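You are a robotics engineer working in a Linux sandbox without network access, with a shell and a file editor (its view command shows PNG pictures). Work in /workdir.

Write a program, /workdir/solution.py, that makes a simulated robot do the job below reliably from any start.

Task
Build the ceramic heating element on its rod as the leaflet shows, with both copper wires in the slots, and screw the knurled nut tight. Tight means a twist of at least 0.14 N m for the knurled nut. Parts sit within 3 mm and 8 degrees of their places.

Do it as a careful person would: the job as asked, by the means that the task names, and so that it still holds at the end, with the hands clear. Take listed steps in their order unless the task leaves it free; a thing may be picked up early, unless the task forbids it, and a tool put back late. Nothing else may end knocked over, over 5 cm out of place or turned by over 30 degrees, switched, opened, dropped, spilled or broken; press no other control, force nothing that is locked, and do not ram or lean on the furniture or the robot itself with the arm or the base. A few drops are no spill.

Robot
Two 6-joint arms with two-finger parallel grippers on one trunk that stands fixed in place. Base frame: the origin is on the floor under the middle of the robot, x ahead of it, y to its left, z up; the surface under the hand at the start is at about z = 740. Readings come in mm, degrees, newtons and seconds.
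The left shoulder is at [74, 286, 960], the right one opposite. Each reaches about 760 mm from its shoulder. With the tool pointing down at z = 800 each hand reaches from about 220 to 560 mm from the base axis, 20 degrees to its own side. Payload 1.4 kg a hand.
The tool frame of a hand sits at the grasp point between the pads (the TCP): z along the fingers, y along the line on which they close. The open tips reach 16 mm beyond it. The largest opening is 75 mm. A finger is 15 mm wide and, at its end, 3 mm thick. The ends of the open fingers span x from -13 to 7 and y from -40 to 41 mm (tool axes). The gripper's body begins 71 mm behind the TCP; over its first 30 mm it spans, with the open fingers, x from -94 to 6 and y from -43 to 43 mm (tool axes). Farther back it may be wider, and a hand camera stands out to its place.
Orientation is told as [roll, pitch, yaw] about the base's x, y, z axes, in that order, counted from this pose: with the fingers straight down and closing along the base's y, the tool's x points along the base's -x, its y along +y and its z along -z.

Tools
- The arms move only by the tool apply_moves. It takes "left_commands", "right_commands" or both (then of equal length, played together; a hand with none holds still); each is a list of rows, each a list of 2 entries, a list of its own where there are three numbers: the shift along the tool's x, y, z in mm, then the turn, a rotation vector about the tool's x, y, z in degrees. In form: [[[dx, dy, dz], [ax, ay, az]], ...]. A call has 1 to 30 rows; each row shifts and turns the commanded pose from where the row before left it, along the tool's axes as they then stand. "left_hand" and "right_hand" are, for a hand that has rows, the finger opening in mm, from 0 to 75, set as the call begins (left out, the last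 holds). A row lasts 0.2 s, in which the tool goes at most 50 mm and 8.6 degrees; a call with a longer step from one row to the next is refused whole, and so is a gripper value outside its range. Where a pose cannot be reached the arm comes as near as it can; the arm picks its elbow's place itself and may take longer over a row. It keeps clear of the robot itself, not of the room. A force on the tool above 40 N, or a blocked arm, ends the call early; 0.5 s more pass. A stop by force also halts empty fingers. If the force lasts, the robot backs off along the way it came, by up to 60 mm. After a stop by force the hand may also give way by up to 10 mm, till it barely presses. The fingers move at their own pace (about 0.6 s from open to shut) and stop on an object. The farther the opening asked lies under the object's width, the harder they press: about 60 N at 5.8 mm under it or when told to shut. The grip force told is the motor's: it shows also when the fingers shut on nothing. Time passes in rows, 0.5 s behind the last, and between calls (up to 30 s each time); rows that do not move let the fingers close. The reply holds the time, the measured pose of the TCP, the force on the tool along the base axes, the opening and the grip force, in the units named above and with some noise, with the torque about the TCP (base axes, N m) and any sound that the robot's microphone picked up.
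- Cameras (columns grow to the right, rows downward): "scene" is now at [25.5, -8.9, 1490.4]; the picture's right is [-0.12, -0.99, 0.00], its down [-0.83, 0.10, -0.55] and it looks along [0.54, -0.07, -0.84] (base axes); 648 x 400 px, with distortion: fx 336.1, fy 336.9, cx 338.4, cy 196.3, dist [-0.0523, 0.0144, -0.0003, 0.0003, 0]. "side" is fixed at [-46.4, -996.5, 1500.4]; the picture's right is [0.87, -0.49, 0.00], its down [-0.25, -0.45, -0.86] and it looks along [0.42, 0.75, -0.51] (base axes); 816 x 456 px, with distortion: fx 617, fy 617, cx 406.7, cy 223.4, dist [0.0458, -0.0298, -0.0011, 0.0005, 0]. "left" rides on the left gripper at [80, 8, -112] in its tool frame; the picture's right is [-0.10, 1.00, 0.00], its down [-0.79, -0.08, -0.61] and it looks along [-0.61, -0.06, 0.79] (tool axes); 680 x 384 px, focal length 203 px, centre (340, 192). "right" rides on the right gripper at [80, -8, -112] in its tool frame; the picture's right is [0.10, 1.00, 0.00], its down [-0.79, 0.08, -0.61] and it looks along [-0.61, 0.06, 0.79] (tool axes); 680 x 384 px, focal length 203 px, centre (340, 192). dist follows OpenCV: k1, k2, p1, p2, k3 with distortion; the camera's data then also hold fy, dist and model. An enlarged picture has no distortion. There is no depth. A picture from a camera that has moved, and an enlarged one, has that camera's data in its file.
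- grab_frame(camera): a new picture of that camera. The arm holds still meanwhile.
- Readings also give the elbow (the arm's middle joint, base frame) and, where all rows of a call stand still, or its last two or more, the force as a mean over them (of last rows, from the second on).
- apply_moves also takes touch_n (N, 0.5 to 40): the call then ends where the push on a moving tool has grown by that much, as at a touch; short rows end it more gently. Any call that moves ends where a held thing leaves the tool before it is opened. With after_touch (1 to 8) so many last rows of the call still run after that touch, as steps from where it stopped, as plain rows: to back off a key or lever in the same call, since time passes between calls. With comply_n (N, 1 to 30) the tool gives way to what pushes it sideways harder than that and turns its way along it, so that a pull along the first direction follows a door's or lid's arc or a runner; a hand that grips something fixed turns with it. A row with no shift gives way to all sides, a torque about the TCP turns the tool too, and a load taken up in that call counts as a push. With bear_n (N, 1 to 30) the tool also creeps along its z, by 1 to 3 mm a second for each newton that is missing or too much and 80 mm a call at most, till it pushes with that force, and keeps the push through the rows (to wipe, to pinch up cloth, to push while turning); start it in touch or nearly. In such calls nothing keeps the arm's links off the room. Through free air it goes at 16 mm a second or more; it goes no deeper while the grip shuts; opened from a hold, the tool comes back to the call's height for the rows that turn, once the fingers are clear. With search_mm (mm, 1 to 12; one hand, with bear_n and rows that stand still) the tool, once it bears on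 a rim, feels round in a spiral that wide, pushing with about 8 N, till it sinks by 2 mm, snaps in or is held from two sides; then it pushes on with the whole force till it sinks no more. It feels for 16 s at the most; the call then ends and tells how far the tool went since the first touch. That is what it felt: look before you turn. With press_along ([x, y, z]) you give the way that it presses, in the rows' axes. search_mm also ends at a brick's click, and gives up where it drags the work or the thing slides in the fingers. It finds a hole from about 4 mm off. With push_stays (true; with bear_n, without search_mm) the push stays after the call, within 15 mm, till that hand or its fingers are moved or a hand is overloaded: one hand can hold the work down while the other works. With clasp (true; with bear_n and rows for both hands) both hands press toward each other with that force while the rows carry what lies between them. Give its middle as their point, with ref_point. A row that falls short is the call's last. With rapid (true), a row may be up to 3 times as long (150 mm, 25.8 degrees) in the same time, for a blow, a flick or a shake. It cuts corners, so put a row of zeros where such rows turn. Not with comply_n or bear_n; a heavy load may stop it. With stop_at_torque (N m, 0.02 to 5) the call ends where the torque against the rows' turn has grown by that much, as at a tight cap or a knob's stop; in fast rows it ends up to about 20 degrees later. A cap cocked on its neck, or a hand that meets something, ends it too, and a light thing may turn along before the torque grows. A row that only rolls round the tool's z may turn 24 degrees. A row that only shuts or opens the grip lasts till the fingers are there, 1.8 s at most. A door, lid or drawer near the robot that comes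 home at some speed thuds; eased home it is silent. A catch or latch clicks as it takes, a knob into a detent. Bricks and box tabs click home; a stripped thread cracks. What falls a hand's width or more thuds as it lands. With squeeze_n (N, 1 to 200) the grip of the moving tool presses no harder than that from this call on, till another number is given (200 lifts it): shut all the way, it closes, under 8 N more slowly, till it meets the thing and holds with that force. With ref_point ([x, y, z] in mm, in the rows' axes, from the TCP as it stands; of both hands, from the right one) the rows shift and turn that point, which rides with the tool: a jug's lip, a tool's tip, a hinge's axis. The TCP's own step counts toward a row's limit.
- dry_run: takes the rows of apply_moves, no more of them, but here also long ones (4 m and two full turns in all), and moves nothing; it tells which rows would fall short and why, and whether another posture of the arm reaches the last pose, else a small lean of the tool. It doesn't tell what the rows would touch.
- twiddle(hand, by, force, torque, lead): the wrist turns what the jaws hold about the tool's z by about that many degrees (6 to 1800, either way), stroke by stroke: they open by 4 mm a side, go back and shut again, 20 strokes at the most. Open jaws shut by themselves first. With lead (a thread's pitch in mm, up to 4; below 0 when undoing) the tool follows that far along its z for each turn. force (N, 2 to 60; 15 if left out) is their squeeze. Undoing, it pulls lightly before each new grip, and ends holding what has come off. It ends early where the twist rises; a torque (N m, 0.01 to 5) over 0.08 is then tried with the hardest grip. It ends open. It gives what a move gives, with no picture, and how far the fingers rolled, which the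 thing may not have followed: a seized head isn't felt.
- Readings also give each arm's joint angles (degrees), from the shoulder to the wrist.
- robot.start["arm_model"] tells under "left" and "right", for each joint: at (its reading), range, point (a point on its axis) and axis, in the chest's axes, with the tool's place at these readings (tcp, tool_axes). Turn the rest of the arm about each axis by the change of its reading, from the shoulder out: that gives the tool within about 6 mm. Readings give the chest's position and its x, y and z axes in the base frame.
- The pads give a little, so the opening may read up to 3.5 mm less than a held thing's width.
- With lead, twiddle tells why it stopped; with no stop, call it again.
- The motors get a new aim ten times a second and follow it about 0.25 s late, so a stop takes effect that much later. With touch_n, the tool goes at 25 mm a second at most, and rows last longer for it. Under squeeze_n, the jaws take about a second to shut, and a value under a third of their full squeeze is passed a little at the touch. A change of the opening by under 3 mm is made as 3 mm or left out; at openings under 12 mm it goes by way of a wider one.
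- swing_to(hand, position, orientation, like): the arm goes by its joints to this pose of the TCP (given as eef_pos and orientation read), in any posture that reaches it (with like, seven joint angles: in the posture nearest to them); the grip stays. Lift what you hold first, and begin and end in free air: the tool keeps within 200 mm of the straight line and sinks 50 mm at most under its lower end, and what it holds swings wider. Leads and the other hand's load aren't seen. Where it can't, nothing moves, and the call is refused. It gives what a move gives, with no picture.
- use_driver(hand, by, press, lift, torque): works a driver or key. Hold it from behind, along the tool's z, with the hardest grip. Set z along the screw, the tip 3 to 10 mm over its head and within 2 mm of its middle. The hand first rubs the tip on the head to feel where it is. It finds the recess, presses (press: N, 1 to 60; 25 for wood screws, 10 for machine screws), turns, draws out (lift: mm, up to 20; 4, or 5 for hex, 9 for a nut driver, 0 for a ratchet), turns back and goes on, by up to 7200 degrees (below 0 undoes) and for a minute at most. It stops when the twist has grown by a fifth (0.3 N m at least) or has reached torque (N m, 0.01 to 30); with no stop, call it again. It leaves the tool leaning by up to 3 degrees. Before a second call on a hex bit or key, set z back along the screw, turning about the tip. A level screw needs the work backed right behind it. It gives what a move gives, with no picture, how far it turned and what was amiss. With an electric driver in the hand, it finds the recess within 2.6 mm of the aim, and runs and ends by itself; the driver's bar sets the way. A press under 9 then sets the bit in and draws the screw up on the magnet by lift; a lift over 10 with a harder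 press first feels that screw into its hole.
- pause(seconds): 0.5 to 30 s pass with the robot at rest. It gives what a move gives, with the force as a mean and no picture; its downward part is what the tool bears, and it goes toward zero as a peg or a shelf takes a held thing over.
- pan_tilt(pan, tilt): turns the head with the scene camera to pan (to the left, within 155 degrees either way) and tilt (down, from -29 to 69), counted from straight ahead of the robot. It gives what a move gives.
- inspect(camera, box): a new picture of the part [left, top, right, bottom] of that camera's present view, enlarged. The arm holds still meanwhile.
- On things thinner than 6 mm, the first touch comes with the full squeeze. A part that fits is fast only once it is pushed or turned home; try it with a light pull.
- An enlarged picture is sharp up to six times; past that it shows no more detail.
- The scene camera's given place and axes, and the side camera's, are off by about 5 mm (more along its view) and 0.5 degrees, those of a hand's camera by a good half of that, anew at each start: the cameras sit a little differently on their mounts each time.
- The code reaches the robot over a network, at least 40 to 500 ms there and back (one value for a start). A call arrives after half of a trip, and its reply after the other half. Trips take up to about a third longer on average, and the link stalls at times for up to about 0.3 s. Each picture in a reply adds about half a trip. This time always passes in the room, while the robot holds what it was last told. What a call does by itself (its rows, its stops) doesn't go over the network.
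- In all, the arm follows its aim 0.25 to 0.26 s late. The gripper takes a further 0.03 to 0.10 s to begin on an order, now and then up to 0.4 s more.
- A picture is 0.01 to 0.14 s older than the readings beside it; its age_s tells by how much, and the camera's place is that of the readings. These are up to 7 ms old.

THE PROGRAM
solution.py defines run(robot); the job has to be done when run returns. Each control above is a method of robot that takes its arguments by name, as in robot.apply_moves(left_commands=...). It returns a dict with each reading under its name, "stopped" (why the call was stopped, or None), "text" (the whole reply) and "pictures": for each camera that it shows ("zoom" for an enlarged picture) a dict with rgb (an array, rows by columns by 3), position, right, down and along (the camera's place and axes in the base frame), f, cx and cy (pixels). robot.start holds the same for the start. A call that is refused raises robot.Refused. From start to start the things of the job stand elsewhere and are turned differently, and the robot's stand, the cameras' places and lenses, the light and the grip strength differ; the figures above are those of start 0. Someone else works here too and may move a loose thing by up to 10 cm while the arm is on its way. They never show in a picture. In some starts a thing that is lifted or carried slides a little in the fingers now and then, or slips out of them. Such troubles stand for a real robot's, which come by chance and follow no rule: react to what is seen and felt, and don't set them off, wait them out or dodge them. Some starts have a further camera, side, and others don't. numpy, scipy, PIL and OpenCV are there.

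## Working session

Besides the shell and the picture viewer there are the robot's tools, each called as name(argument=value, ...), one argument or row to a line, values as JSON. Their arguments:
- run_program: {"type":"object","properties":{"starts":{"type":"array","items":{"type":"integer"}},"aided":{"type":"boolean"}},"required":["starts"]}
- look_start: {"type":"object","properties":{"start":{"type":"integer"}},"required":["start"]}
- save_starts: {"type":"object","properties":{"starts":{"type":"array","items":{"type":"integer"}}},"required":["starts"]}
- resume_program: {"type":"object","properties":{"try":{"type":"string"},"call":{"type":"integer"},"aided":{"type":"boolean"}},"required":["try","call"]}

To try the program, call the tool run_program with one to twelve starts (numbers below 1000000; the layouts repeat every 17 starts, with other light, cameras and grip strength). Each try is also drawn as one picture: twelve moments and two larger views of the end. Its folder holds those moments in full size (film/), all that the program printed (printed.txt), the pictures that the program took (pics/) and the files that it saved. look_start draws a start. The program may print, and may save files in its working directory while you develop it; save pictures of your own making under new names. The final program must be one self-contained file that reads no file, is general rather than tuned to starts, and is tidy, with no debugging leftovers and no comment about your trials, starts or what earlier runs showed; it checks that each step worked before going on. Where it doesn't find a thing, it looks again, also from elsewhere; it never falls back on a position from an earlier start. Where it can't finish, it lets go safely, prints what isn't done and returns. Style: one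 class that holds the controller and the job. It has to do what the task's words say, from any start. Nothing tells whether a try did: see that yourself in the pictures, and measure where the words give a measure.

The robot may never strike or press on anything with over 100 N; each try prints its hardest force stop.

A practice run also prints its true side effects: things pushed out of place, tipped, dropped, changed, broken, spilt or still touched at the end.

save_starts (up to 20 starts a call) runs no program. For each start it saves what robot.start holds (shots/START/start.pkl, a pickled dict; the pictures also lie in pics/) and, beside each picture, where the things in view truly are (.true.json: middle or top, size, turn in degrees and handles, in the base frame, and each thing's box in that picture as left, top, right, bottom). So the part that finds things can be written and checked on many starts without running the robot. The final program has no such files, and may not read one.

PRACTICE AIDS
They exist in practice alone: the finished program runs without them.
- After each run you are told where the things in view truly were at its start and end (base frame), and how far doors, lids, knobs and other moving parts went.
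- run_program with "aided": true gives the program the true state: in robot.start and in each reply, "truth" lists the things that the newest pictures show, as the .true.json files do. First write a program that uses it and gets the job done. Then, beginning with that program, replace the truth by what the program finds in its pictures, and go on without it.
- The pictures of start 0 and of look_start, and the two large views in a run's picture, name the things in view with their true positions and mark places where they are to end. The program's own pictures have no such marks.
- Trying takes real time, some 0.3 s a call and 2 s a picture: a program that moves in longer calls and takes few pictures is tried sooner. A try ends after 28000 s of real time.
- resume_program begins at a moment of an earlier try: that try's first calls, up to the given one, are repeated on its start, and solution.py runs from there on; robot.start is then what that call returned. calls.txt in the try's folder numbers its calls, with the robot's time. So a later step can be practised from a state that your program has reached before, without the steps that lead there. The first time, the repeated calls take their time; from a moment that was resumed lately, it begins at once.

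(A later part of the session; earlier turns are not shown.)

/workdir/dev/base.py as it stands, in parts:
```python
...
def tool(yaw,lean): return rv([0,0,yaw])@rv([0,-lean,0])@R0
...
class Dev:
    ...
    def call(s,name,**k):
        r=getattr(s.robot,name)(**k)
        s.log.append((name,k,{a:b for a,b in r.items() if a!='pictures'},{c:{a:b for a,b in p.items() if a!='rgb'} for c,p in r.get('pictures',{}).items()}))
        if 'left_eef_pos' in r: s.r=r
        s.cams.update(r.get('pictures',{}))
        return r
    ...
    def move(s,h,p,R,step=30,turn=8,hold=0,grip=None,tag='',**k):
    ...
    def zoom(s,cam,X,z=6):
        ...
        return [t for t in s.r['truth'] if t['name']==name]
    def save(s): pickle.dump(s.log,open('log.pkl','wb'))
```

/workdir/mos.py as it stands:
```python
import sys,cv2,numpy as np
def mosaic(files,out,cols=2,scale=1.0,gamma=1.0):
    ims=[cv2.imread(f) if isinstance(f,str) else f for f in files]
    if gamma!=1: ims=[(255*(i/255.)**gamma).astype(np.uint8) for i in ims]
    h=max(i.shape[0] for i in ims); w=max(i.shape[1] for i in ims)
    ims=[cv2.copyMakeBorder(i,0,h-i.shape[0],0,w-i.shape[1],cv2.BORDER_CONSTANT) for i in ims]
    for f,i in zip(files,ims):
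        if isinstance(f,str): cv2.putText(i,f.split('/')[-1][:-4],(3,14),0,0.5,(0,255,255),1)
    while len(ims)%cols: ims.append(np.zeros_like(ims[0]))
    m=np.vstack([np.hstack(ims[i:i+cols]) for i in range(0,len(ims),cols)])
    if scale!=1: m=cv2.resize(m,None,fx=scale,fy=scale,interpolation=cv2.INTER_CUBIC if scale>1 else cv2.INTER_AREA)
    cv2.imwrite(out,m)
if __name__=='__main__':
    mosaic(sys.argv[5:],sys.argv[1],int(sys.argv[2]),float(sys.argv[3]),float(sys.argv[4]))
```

run_program(
  starts=[0,9,10,11,16],
  aided=true,
)

```text
start 0: the program ran to its end; ended at 11 s after 12 calls; force stops 0; side effects: none; picture: runs/005_start0/film.png
truly, at the start (base frame, mm): cold spacer middle [382.0, 55.0, 760.0], turned 141.0 degrees; wound bobbin middle [493.0, 160.0, 766.0], turned -31.0 degrees; wound bobbin middle [571.0, -28.0, 766.0], turned 73.0 degrees; wound bobbin middle [686.0, -137.0, 757.0], turned -87.0 degrees; end disc middle [550.0, -310.0, 767.0], turned -90.0 degrees; thick washer middle [460.0, -210.0, 763.0], turned -90.0 degrees; knurled nut middle [396.0, -57.0, 759.0], turned -78.0 degrees; element head middle [520.0, -100.0, 833.0], turned -90.0 degrees; element kit board middle [520.0, -100.0, 754.0], turned -90.0 degrees; blue t-shirt middle [472.0, -548.0, 784.0], its own corners (two of the hem, then the upper outer ends) [[378.0, -556.0, 743.0], [482.0, -529.0, 742.0], [391.0, -676.0, 752.0], [403.0, -488.0, 741.0]], the middle of its top edge [582.0, -579.0, 744.0], 12% lying open
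truly, at the end (base frame, mm): cold spacer middle [382.0, 55.0, 760.0], turned 141.0 degrees; wound bobbin middle [493.0, 160.0, 766.0], turned -31.0 degrees; wound bobbin middle [571.0, -28.0, 766.0], turned 73.0 degrees; wound bobbin middle [686.0, -137.0, 757.0], turned -87.0 degrees; end disc middle [550.0, -310.0, 767.0], turned -90.0 degrees; thick washer middle [460.0, -210.0, 763.0], turned -90.0 degrees; knurled nut middle [396.0, -57.0, 759.0], turned -78.0 degrees; blue t-shirt middle [472.0, -548.0, 784.0], its own corners (two of the hem, then the upper outer ends) [[378.0, -556.0, 743.0], [482.0, -529.0, 742.0], [391.0, -676.0, 752.0], [403.0, -488.0, 741.0]], the middle of its top edge [582.0, -579.0, 744.0], 12% lying open

start 9: the program ran to its end; ended at 6 s after 12 calls; force stops 0; side effects: none; picture: runs/005_start9/film.png
truly, at the start (base frame, mm): cold spacer middle [415.0, 204.0, 763.0], turned 168.0 degrees; wound bobbin middle [639.0, 39.0, 766.0], turned 137.0 degrees; wound bobbin middle [401.0, 139.0, 766.0], turned 95.0 degrees; wound bobbin middle [622.0, -62.0, 766.0], turned 75.0 degrees; end disc middle [550.0, -160.0, 767.0], turned -90.0 degrees; thick washer middle [460.0, -60.0, 763.0], turned -90.0 degrees; knurled nut middle [466.0, -231.0, 749.0], turned -84.0 degrees; blue t-shirt middle [472.0, -398.0, 784.0], its own corners (two of the hem, then the upper outer ends) [[378.0, -406.0, 743.0], [482.0, -379.0, 742.0], [391.0, -526.0, 752.0], [403.0, -338.0, 741.0]], the middle of its top edge [582.0, -429.0, 744.0], 12% lying open; element head middle [520.0, 50.0, 833.0], turned -90.0 degrees; element kit board middle [520.0, 50.0, 754.0], turned -90.0 degrees; folded blue t-shirt middle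 [381.0, -752.0, 769.0], turned -89.0 degrees; folded blue t-shirt middle [387.0, -748.0, 749.0], turned -91.0 degrees
truly, at the end (base frame, mm): cold spacer middle [415.0, 204.0, 763.0], turned 168.0 degrees; wound bobbin middle [639.0, 39.0, 766.0], turned 137.0 degrees; wound bobbin middle [401.0, 139.0, 766.0], turned 95.0 degrees; wound bobbin middle [622.0, -62.0, 766.0], turned 75.0 degrees; end disc middle [550.0, -160.0, 767.0], turned -90.0 degrees; thick washer middle [460.0, -60.0, 763.0], turned -90.0 degrees; knurled nut middle [466.0, -231.0, 749.0], turned -84.0 degrees; blue t-shirt middle [472.0, -398.0, 784.0], its own corners (two of the hem, then the upper outer ends) [[378.0, -406.0, 743.0], [482.0, -379.0, 742.0], [391.0, -526.0, 752.0], [403.0, -338.0, 741.0]], the middle of its top edge [582.0, -429.0, 744.0], 12% lying open; folded blue t-shirt middle [381.0, -752.0, 769.0], turned -89.0 degrees; folded blue t-shirt middle [387.0, -748.0, 749.0], turned -91.0 degrees

start 10: the program ran to its end; ended at 7 s after 12 calls; force stops 0; side effects: none; picture: runs/005_start10/film.png
truly, at the start (base frame, mm): cold spacer middle [493.0, 83.0, 763.0], turned -6.0 degrees; wound bobbin middle [515.0, 283.0, 761.0], turned 55.0 degrees; wound bobbin middle [485.0, 183.0, 766.0], turned 21.0 degrees; wound bobbin middle [619.0, 214.0, 766.0], turned -43.0 degrees; end disc middle [550.0, -210.0, 767.0], turned -90.0 degrees; thick washer middle [460.0, -110.0, 763.0], turned -90.0 degrees; knurled nut middle [436.0, 20.0, 759.0], turned 94.0 degrees; element head middle [520.0, 0.0, 833.0], turned -90.0 degrees; element kit board middle [520.0, 0.0, 754.0], turned -90.0 degrees; blue t-shirt middle [472.0, -448.0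, 784.0], its own corners (two of the hem, then the upper outer ends) [[378.0, -456.0, 743.0], [482.0, -429.0, 742.0], [391.0, -576.0, 752.0], [403.0, -388.0, 741.0]], the middle of its top edge [582.0, -479.0, 744.0], 12% lying open
truly, at the end (base frame, mm): cold spacer middle [493.0, 83.0, 763.0], turned -6.0 degrees; wound bobbin middle [515.0, 283.0, 761.0], turned 55.0 degrees; wound bobbin middle [485.0, 183.0, 766.0], turned 21.0 degrees; wound bobbin middle [619.0, 214.0, 766.0], turned -43.0 degrees; end disc middle [550.0, -210.0, 767.0], turned -90.0 degrees; thick washer middle [460.0, -110.0, 763.0], turned -90.0 degrees; knurled nut middle [436.0, 20.0, 759.0], turned 94.0 degrees; blue t-shirt middle [472.0, -448.0, 784.0], its own corners (two of the hem, then the upper outer ends) [[378.0, -456.0, 743.0], [482.0, -429.0, 742.0], [391.0, -576.0, 752.0], [403.0, -388.0, 741.0]], the middle of its top edge [582.0, -479.0, 744.0], 12% lying open; folded blue t-shirt middle [381.0, -802.0, 769.0], turned -89.0 degrees; folded blue t-shirt middle [387.0, -798.0, 749.0], turned -91.0 degrees

start 11: the program ran to its end; ended at 6 s after 12 calls; force stops 0; side effects: none; picture: runs/005_start11/film.png
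truly, at the start (base frame, mm): cold spacer middle [567.0, -207.0, 763.0], turned -16.0 degrees; wound bobbin middle [453.0, 157.0, 766.0], turned 130.0 degrees; wound bobbin middle [376.0, 120.0, 761.0], turned -122.0 degrees; wound bobbin middle [634.0, 117.0, 766.0], turned 152.0 degrees; end disc middle [550.0, -260.0, 767.0], turned -90.0 degrees; thick washer middle [460.0, -160.0, 763.0], turned -90.0 degrees; knurled nut middle [391.0, -80.0, 759.0], turned -35.0 degrees; blue t-shirt middle [472.0, -498.0, 784.0], its own corners (two of the hem, then the upper outer ends) [[378.0, -506.0, 743.0], [482.0, -479.0, 742.0], [391.0, -626.0, 752.0], [403.0, -438.0, 741.0]], the middle of its top edge [582.0, -529.0, 744.0], 12% lying open; element head middle [520.0, -50.0, 833.0], turned -90.0 degrees; element kit board middle [520.0, -50.0, 754.0], turned -90.0 degrees
truly, at the end (base frame, mm): cold spacer middle [567.0, -207.0, 763.0], turned -16.0 degrees; wound bobbin middle [453.0, 157.0, 766.0], turned 130.0 degrees; wound bobbin middle [376.0, 120.0, 761.0], turned -122.0 degrees; wound bobbin middle [634.0, 117.0, 766.0], turned 152.0 degrees; end disc middle [550.0, -260.0, 767.0], turned -90.0 degrees; thick washer middle [460.0, -160.0, 763.0], turned -90.0 degrees; knurled nut middle [391.0, -80.0, 759.0], turned -35.0 degrees; blue t-shirt middle [472.0, -498.0, 784.0], its own corners (two of the hem, then the upper outer ends) [[378.0, -506.0, 743.0], [482.0, -479.0, 742.0], [391.0, -626.0, 752.0], [403.0, -438.0, 741.0]], the middle of its top edge [582.0, -529.0, 744.0], 12% lying open

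start 16: the program ran to its end; ended at 8 s after 12 calls; force stops 0; side effects: none; picture: runs/005_start16/film.png
truly, at the start (base frame, mm): cold spacer middle [659.0, 27.0, 759.0], turned -62.0 degrees; wound bobbin middle [554.0, 206.0, 766.0], turned -111.0 degrees; wound bobbin middle [399.0, 154.0, 766.0], turned 72.0 degrees; wound bobbin middle [468.0, 249.0, 754.0], turned -129.0 degrees; end disc middle [550.0, -260.0, 767.0], turned -90.0 degrees; thick washer middle [460.0, -160.0, 763.0], turned -90.0 degrees; knurled nut middle [496.0, -330.0, 752.0], turned -4.0 degrees; blue t-shirt middle [472.0, -498.0, 784.0], its own corners (two of the hem, then the upper outer ends) [[378.0, -506.0, 743.0], [482.0, -479.0, 742.0], [391.0, -626.0, 752.0], [403.0, -438.0, 741.0]], the middle of its top edge [582.0, -529.0, 744.0], 12% lying open; folded blue t-shirt middle [381.0, -852.0, 769.0], turned -89.0 degrees; folded blue t-shirt middle [387.0, -848.0, 749.0], turned -91.0 degrees
truly, at the end (base frame, mm): cold spacer middle [659.0, 27.0, 759.0], turned -62.0 degrees; wound bobbin middle [554.0, 206.0, 766.0], turned -111.0 degrees; wound bobbin middle [399.0, 154.0, 766.0], turned 72.0 degrees; wound bobbin middle [468.0, 249.0, 754.0], turned -129.0 degrees; end disc middle [550.0, -260.0, 767.0], turned -90.0 degrees; thick washer middle [460.0, -160.0, 763.0], turned -90.0 degrees; knurled nut middle [496.0, -330.0, 752.0], turned -4.0 degrees; blue t-shirt middle [472.0, -498.0, 784.0], its own corners (two of the hem, then the upper outer ends) [[378.0, -506.0, 743.0], [482.0, -479.0, 742.0], [391.0, -626.0, 752.0], [403.0, -438.0, 741.0]], the middle of its top edge [582.0, -529.0, 744.0], 12% lying open
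```

```bash
cd /workdir; ls runs; ls runs/*start0/pics | tr '\n' ' '
```

```text
002_start5
003_start5
005_start0
005_start10
005_start11
005_start16
005_start9
000_left.json 000_left.png 000_right.json 000_right.png 000_scene.json 000_scene.png 000_side.json 000_side.png 004_scene.json 004_scene.png 005_zoom.json 005_zoom.png 006_zoom.json 006_zoom.png 007_zoom.json 007_zoom.png 008_zoom.json 008_zoom.png 009_zoom.json 009_zoom.png 010_zoom.json 010_zoom.png 011_zoom.json 011_zoom.png 012_zoom.json 012_zoom.png 013_zoom.json 013_zoom.png 
```

```bash
cd /workdir && python3 - <<'EOF'
import cv2,numpy as np
from mos import mosaic
mosaic([f'runs/005_start{s}/pics/005_zoom.png' for s in (0,10,11,16)],'/tmp/a.png',2,1.0,1.0)
ims=[]
for s in (0,10,11,16):
    for k in range(6,13):
        im=cv2.imread(f'runs/005_start{s}/pics/{k:03d}_zoom.png'); h,w=im.shape[:2]
        c=im[h//2-90:h//2+90,w//2-100:w//2+100].astype(float)
        m=np.percentile(c,99); 
        c=np.clip(c*230/m,0,255).astype(np.uint8); cv2.putText(c,f'{m:.0f}',(2,12),0,.45,(0,255,255))
        ims.append(c)
mosaic(ims,'/tmp/b.png',7)
EOF
```

```text
(no output)
```

View /tmp/a.png

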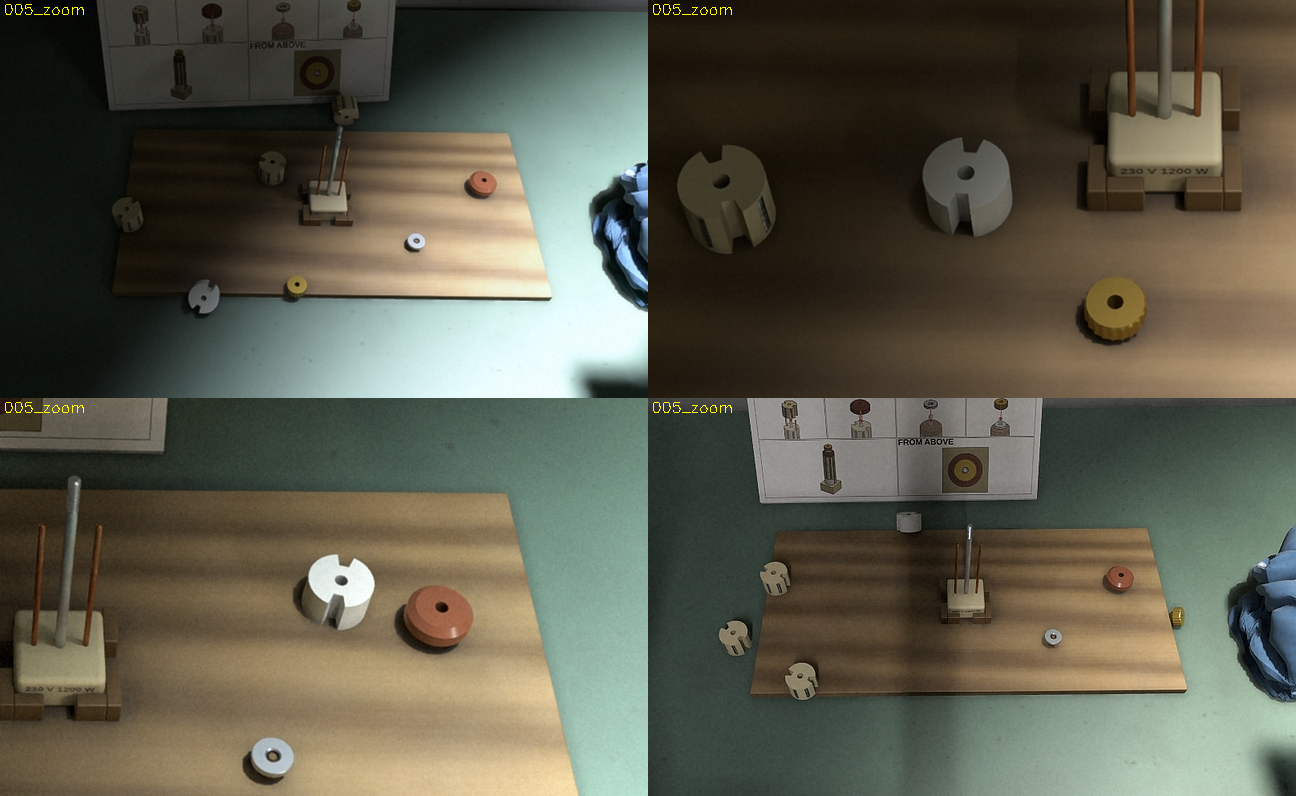

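View /tmp/b.png

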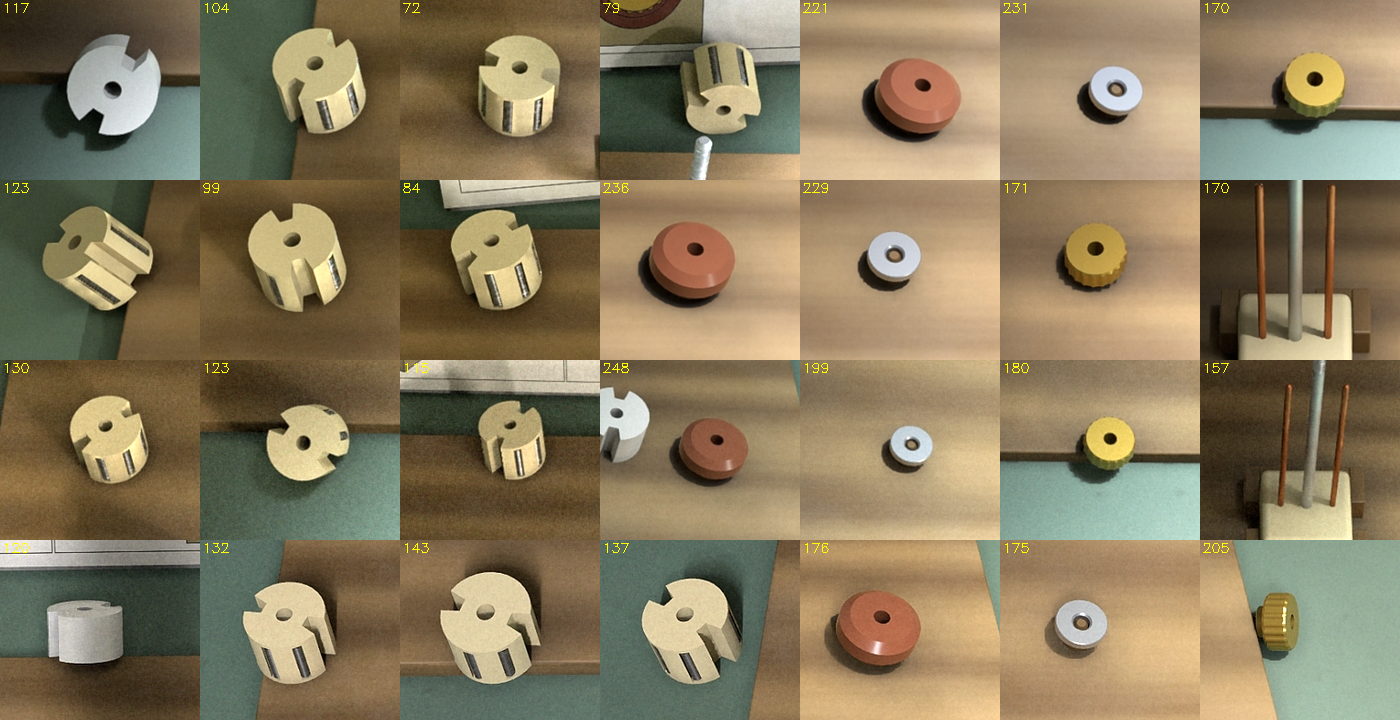

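```bash
cd /workdir && python3 - <<'EOF'
s=open('dev/base.py').read()
s=s.replace("{c:{a:b for a,b in p.items() if a!='rgb'} for c,p in r.get('pictures',{}).items()}","{c:{a:(b if a!='rgb' else cv2.imencode('.png',b)[1]) for a,b in p.items()} for c,p in r.get('pictures',{}).items()}")
s=s.replace("    def save(s): pickle.dump(s.log,open('log.pkl','wb'))","    def save(s): pickle.dump(s.log,open('log.pkl','wb')); print('\\n'*700)")
open('dev/base.py','w').write(s)
EOF
cat > dev/e3.py <<'EOF'
def run(robot):
    d=Dev(robot); h='right'
    d.move(h,[400,-250,950],tool(20,20))
    def shots(name,X,yaw,z=4,ls=((20,70),(45,40))):
        for lean,up in ls:
            d.move(h,np.array(X)+[0,0,up],tool(yaw,lean))
            d.zoom(h,X,z); d.log[-1][2]['target']=(name,X)
        d.move(h,np.array(X)+[0,0,90],tool(yaw,30))
    shots('disc',[550,-210,767],10,ls=((20,60),(45,35),(58,30)))
    shots('washer',[460,-110,763],40,5,ls=((20,50),(45,30),(58,28)))
    shots('nut',[505,-90,759],40,5,ls=((20,50),(45,35),(58,35)))
    shots('spacer',[567,-76,763],30)
    d.move(h,[480,-80,960],tool(30,35))
    for yaw in (-10,30,70):
        d.move(h,[520,0,950],tool(yaw,42))
        for X,z in (([520,0,850],1.6),([520,0,895],5),([520,0,780],5)):
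            d.zoom(h,X,z); d.log[-1][2]['target']=('head',X)
    d.move(h,[300,-400,980],tool(0,10))
    h='left'
    d.move(h,[450,250,900],tool(-20,20))
    shots('bobbin',[620,64,766],-25,ls=((30,70),(45,40)))
    shots('bobbin',[467,259,766],-5)
    d.save()
EOF
cat dev/base.py dev/e3.py > solution.py
```

```text
(no output)
```

run_program(
  starts=[5],
)

```text
start 5: the program ran to its end; ended at 64 s after 52 calls; force stops 0; side effects: none; picture: runs/006_start5/film.png
truly, at the start (base frame, mm): cold spacer middle [567.0, -76.0, 763.0], turned 77.0 degrees; wound bobbin middle [467.0, 259.0, 766.0], turned 63.0 degrees; wound bobbin middle [535.0, 290.0, 754.0], turned 109.0 degrees; wound bobbin middle [620.0, 64.0, 766.0], turned 128.0 degrees; end disc middle [550.0, -210.0, 767.0], turned -90.0 degrees; thick washer middle [460.0, -110.0, 763.0], turned -90.0 degrees; knurled nut middle [505.0, -90.0, 759.0], turned 41.0 degrees; blue t-shirt middle [472.0, -448.0, 784.0], its own corners (two of the hem, then the upper outer ends) [[378.0, -456.0, 743.0], [482.0, -429.0, 742.0], [391.0, -576.0, 752.0], [403.0, -388.0, 741.0]], the middle of its top edge [582.0, -479.0, 744.0], 12% lying open; folded blue t-shirt middle [381.0, -802.0, 769.0], turned -89.0 degrees; folded blue t-shirt middle [387.0, -798.0, 749.0], turned -91.0 degrees
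truly, at the end (base frame, mm): cold spacer middle [567.0, -76.0, 763.0], turned 77.0 degrees; wound bobbin middle [467.0, 259.0, 766.0], turned 63.0 degrees; wound bobbin middle [535.0, 290.0, 754.0], turned 109.0 degrees; wound bobbin middle [620.0, 64.0, 766.0], turned 128.0 degrees; end disc middle [550.0, -210.0, 767.0], turned -90.0 degrees; thick washer middle [460.0, -110.0, 763.0], turned -90.0 degrees; knurled nut middle [505.0, -90.0, 759.0], turned 41.0 degrees; blue t-shirt middle [472.0, -448.0, 784.0], its own corners (two of the hem, then the upper outer ends) [[378.0, -456.0, 743.0], [482.0, -429.0, 742.0], [391.0, -576.0, 752.0], [403.0, -388.0, 741.0]], the middle of its top edge [582.0, -479.0, 744.0], 12% lying open; element head middle [520.0, 0.0, 833.0], turned -90.0 degrees; element kit board middle [520.0, 0.0, 754.0], turned -90.0 degrees; dry element leaflet middle [780.0, 106.0, 873.0], turned -85.0 degrees
38.7 cmd [520.   0. 950.] err [-1.2  1.  -5.9] rot [-0.58  0.71 -0.43] F [1.4, 0.6, 0.3] M [0.0, 0.01, -0.02] gap 75.1 0.0 q [33.9, 35.3, 0.0, 73.3, 30.4, 93.0, 3.2] None
37  t 42.3 cmd [520.   0. 950.] err [-1.4  0.3  3.8] rot [-0.18 -0.8  -0.64] F [-2.6, -0.6, -1.6] M [0.0, -0.02, -0.03] gap 75.1 0.0 q [27.9, 40.3, 0.0, 62.0, 43.1, 64.1, -33.6] None
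41  t 47.8 cmd [ 300. -400.  980.] err [ 2.5  2.  -1.5] rot [ 0.79 -0.2   0.24] F [-0.3, 0.3, -1.4] M [0.0, -0.07, 0.02] gap 75.1 0.2 q [-21.3, -1.9, 0.0, 105.9, 66.8, 85.6, -21.2] None
42  t 50.7 cmd [450. 250. 900.] err [-4.   2.1  1.7] rot [0.17 0.47 0.2 ] F [0.7, -0.5, -0.1] M [0.0, 0.02, 0.0] gap 75.1 0.2 q [6.6, 19.4, 0.0, 99.5, 42.0, 85.6, -12.5] None
43  t 53.3 cmd [620.  64. 836.] err [ 4.1  2.5 11.9] rot [-0.75 -1.2  -0.1 ] F [-0.3, 0.5, 1.3] M [0.02, 0.0, 0.03] gap 75.1 0.1 q [22.2, 75.4, 0.0, 17.0, 56.2, 88.4, -2.4] None
45  t 55.1 cmd [620.  64. 806.] err [ -2.7   4.9 -14.7] rot [0.87 1.69 0.27] F [2.3, -0.5, -0.9] M [0.04, 0.01, -0.01] gap 75.1 0.1 q [22.2, 57.3, 0.0, 71.3, 8.3, 88.3, -1.9] None
47  t 56.8 cmd [620.  64. 856.] err [2.  2.  3.4] rot [-1.24 -2.07  0.04] F [-2.3, 1.7, 0.8] M [-0.01, -0.03, -0.03] gap 75.1 0.0 q [22.3, 69.3, 0.0, 27.0, 51.3, 88.4, -2.1] None
48  t 59.5 cmd [467. 259. 836.] err [ -1.3  -2.5 -13.6] rot [-0.81 -0.73  0.02] F [1.7, 0.7, 0.1] M [-0.03, 0.03, 0.0] gap 75.1 0.1 q [5.8, 28.7, 0.0, 105.8, 24.7, 89.6, 1.0] None
50  t 61.6 cmd [467. 259. 806.] err [  3.   -1.8 -10. ] rot [-0.79 -1.14 -0.01] F [0.4, -0.3, 0.0] M [0.01, 0.03, -0.04] gap 75.1 0.1 q [5.9, 23.7, 0.0, 135.5, -25.3, 90.2, 1.1] None
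52  t 63.4 cmd [467. 259. 856.] err [ -3.7  -0.5 -20.4] rot [-0.57 -0.55  0.1 ] F [-0.1, -0.5, -0.6] M [0.02, -0.03, 0.01] gap 75.1 0.1 q [5.7, 20.5, 0.0, 117.6, 11.3, 89.9, 1.0] None
```

```bash
cd /workdir && cat > dev/logs.py <<'EOF'
import pickle,cv2,numpy as np,glob
def load(run):
    L=pickle.load(open(glob.glob(f'/workdir/runs/{run}*')[0]+'/log.pkl','rb'))
    for e in L:
        for c,p in e[3].items():
            if 'rgb' in p and p['rgb'].ndim<3: p['rgb']=cv2.imdecode(p['rgb'],1)
    return L
EOF
python3 - <<'EOF'
import sys; sys.path.insert(0,'dev')
from logs import *; from mos import mosaic
L=load('006')
ims=[]
for i,e in enumerate(L):
    if 'zoom' in e[3]:
        im=e[3]['zoom']['rgb'][::-1,::-1,::-1][:,100:580].copy(); cv2.putText(im,str(i),(3,20),0,.7,(0,255,255),2); ims.append(im)
mosaic(ims,'/tmp/a.png',6,0.66)
EOF
grep -v '^$' runs/006*/printed.txt | cut -c1-130 | awk 'NR%3==0'
```

```text
4  t 7.1 cmd [ 550. -210.  802.] err [-0.9 -1.9 -6.8] rot [0.02 1.12 0.11] F [2.0, 0.3, -0.3] M [0.0, 0.01, -0.02] gap 75.1 0.0 q 
9  t 12.8 cmd [ 460. -110.  813.] err [ 8.7 -2.5  8.1] rot [ 0.52 -1.51 -1.11] F [-1.1, -0.9, 0.5] M [-0.01, 0.01, -0.03] gap 75.1
15  t 18.7 cmd [ 460. -110.  853.] err [ 1.3 -1.9  4.3] rot [ 1.09 -0.78 -0.5 ] F [-0.8, -0.2, 1.2] M [-0.02, -0.02, 0.0] gap 75.1
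20  t 24.0 cmd [505. -90. 794.] err [1.7 1.5 0. ] rot [-0.71 -0.08 -0.13] F [1.7, 0.8, 0.8] M [-0.07, 0.02, 0.0] gap 75.1 0.0 q [2
25  t 29.6 cmd [567. -76. 803.] err [-1.1  0.3 -8.4] rot [-0.87  0.65  0.18] F [0.0, 1.2, -0.5] M [-0.03, 0.03, 0.0] gap 75.1 0.1 
29  t 35.3 cmd [520.   0. 950.] err [-0.3 -2.1  5.4] rot [ 0.71 -0.23  0.47] F [-0.9, -1.1, -0.9] M [0.01, 0.01, 0.0] gap 75.1 0.1
41  t 47.8 cmd [ 300. -400.  980.] err [ 2.5  2.  -1.5] rot [ 0.79 -0.2   0.24] F [-0.3, 0.3, -1.4] M [0.0, -0.07, 0.02] gap 75.1 
45  t 55.1 cmd [620.  64. 806.] err [ -2.7   4.9 -14.7] rot [0.87 1.69 0.27] F [2.3, -0.5, -0.9] M [0.04, 0.01, -0.01] gap 75.1 0.
50  t 61.6 cmd [467. 259. 806.] err [  3.   -1.8 -10. ] rot [-0.79 -1.14 -0.01] F [0.4, -0.3, 0.0] M [0.01, 0.03, -0.04] gap 75.1 
```

View /tmp/a.png

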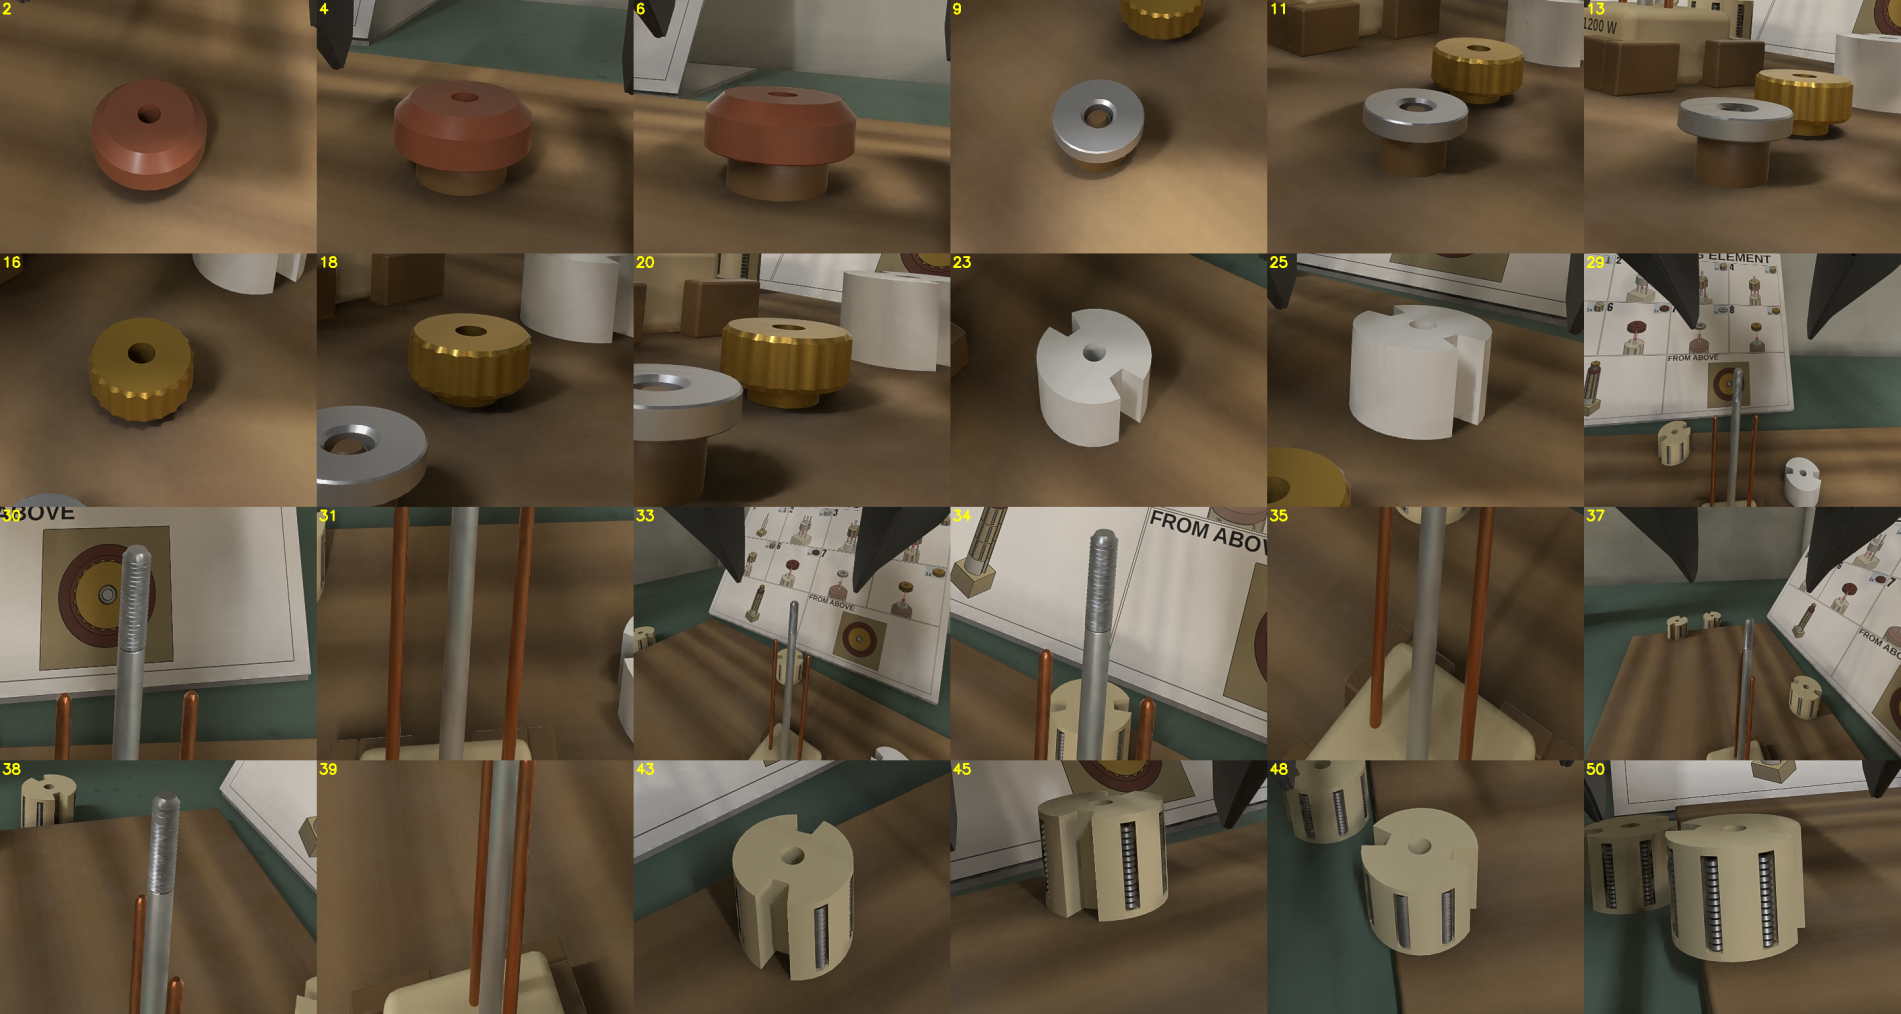

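```bash
cd /workdir && python3 - <<'EOF'
import sys; sys.path.insert(0,'dev')
from logs import *; from mos import mosaic
L=load('006')
def crop(i,cx,cy,w,h,s):
    im=L[i][3]['zoom']['rgb'][::-1,::-1,::-1][cy-h//2:cy+h//2,cx-w//2:cx+w//2]
    im=(255*(im/im.max())**0.7).astype(np.uint8)
    return cv2.resize(im,None,fx=s,fy=s,interpolation=cv2.INTER_CUBIC)
mosaic([crop(43,340,205,270,270,2),crop(16,335,175,180,180,3),crop(18,335,165,216,216,2.5),crop(34,330,120,216,216,2.5),crop(11,325,175,180,180,3),crop(23,335,185,216,216,2.5)],'/tmp/a.png',3,1)
EOF
```

```text
(no output)
```

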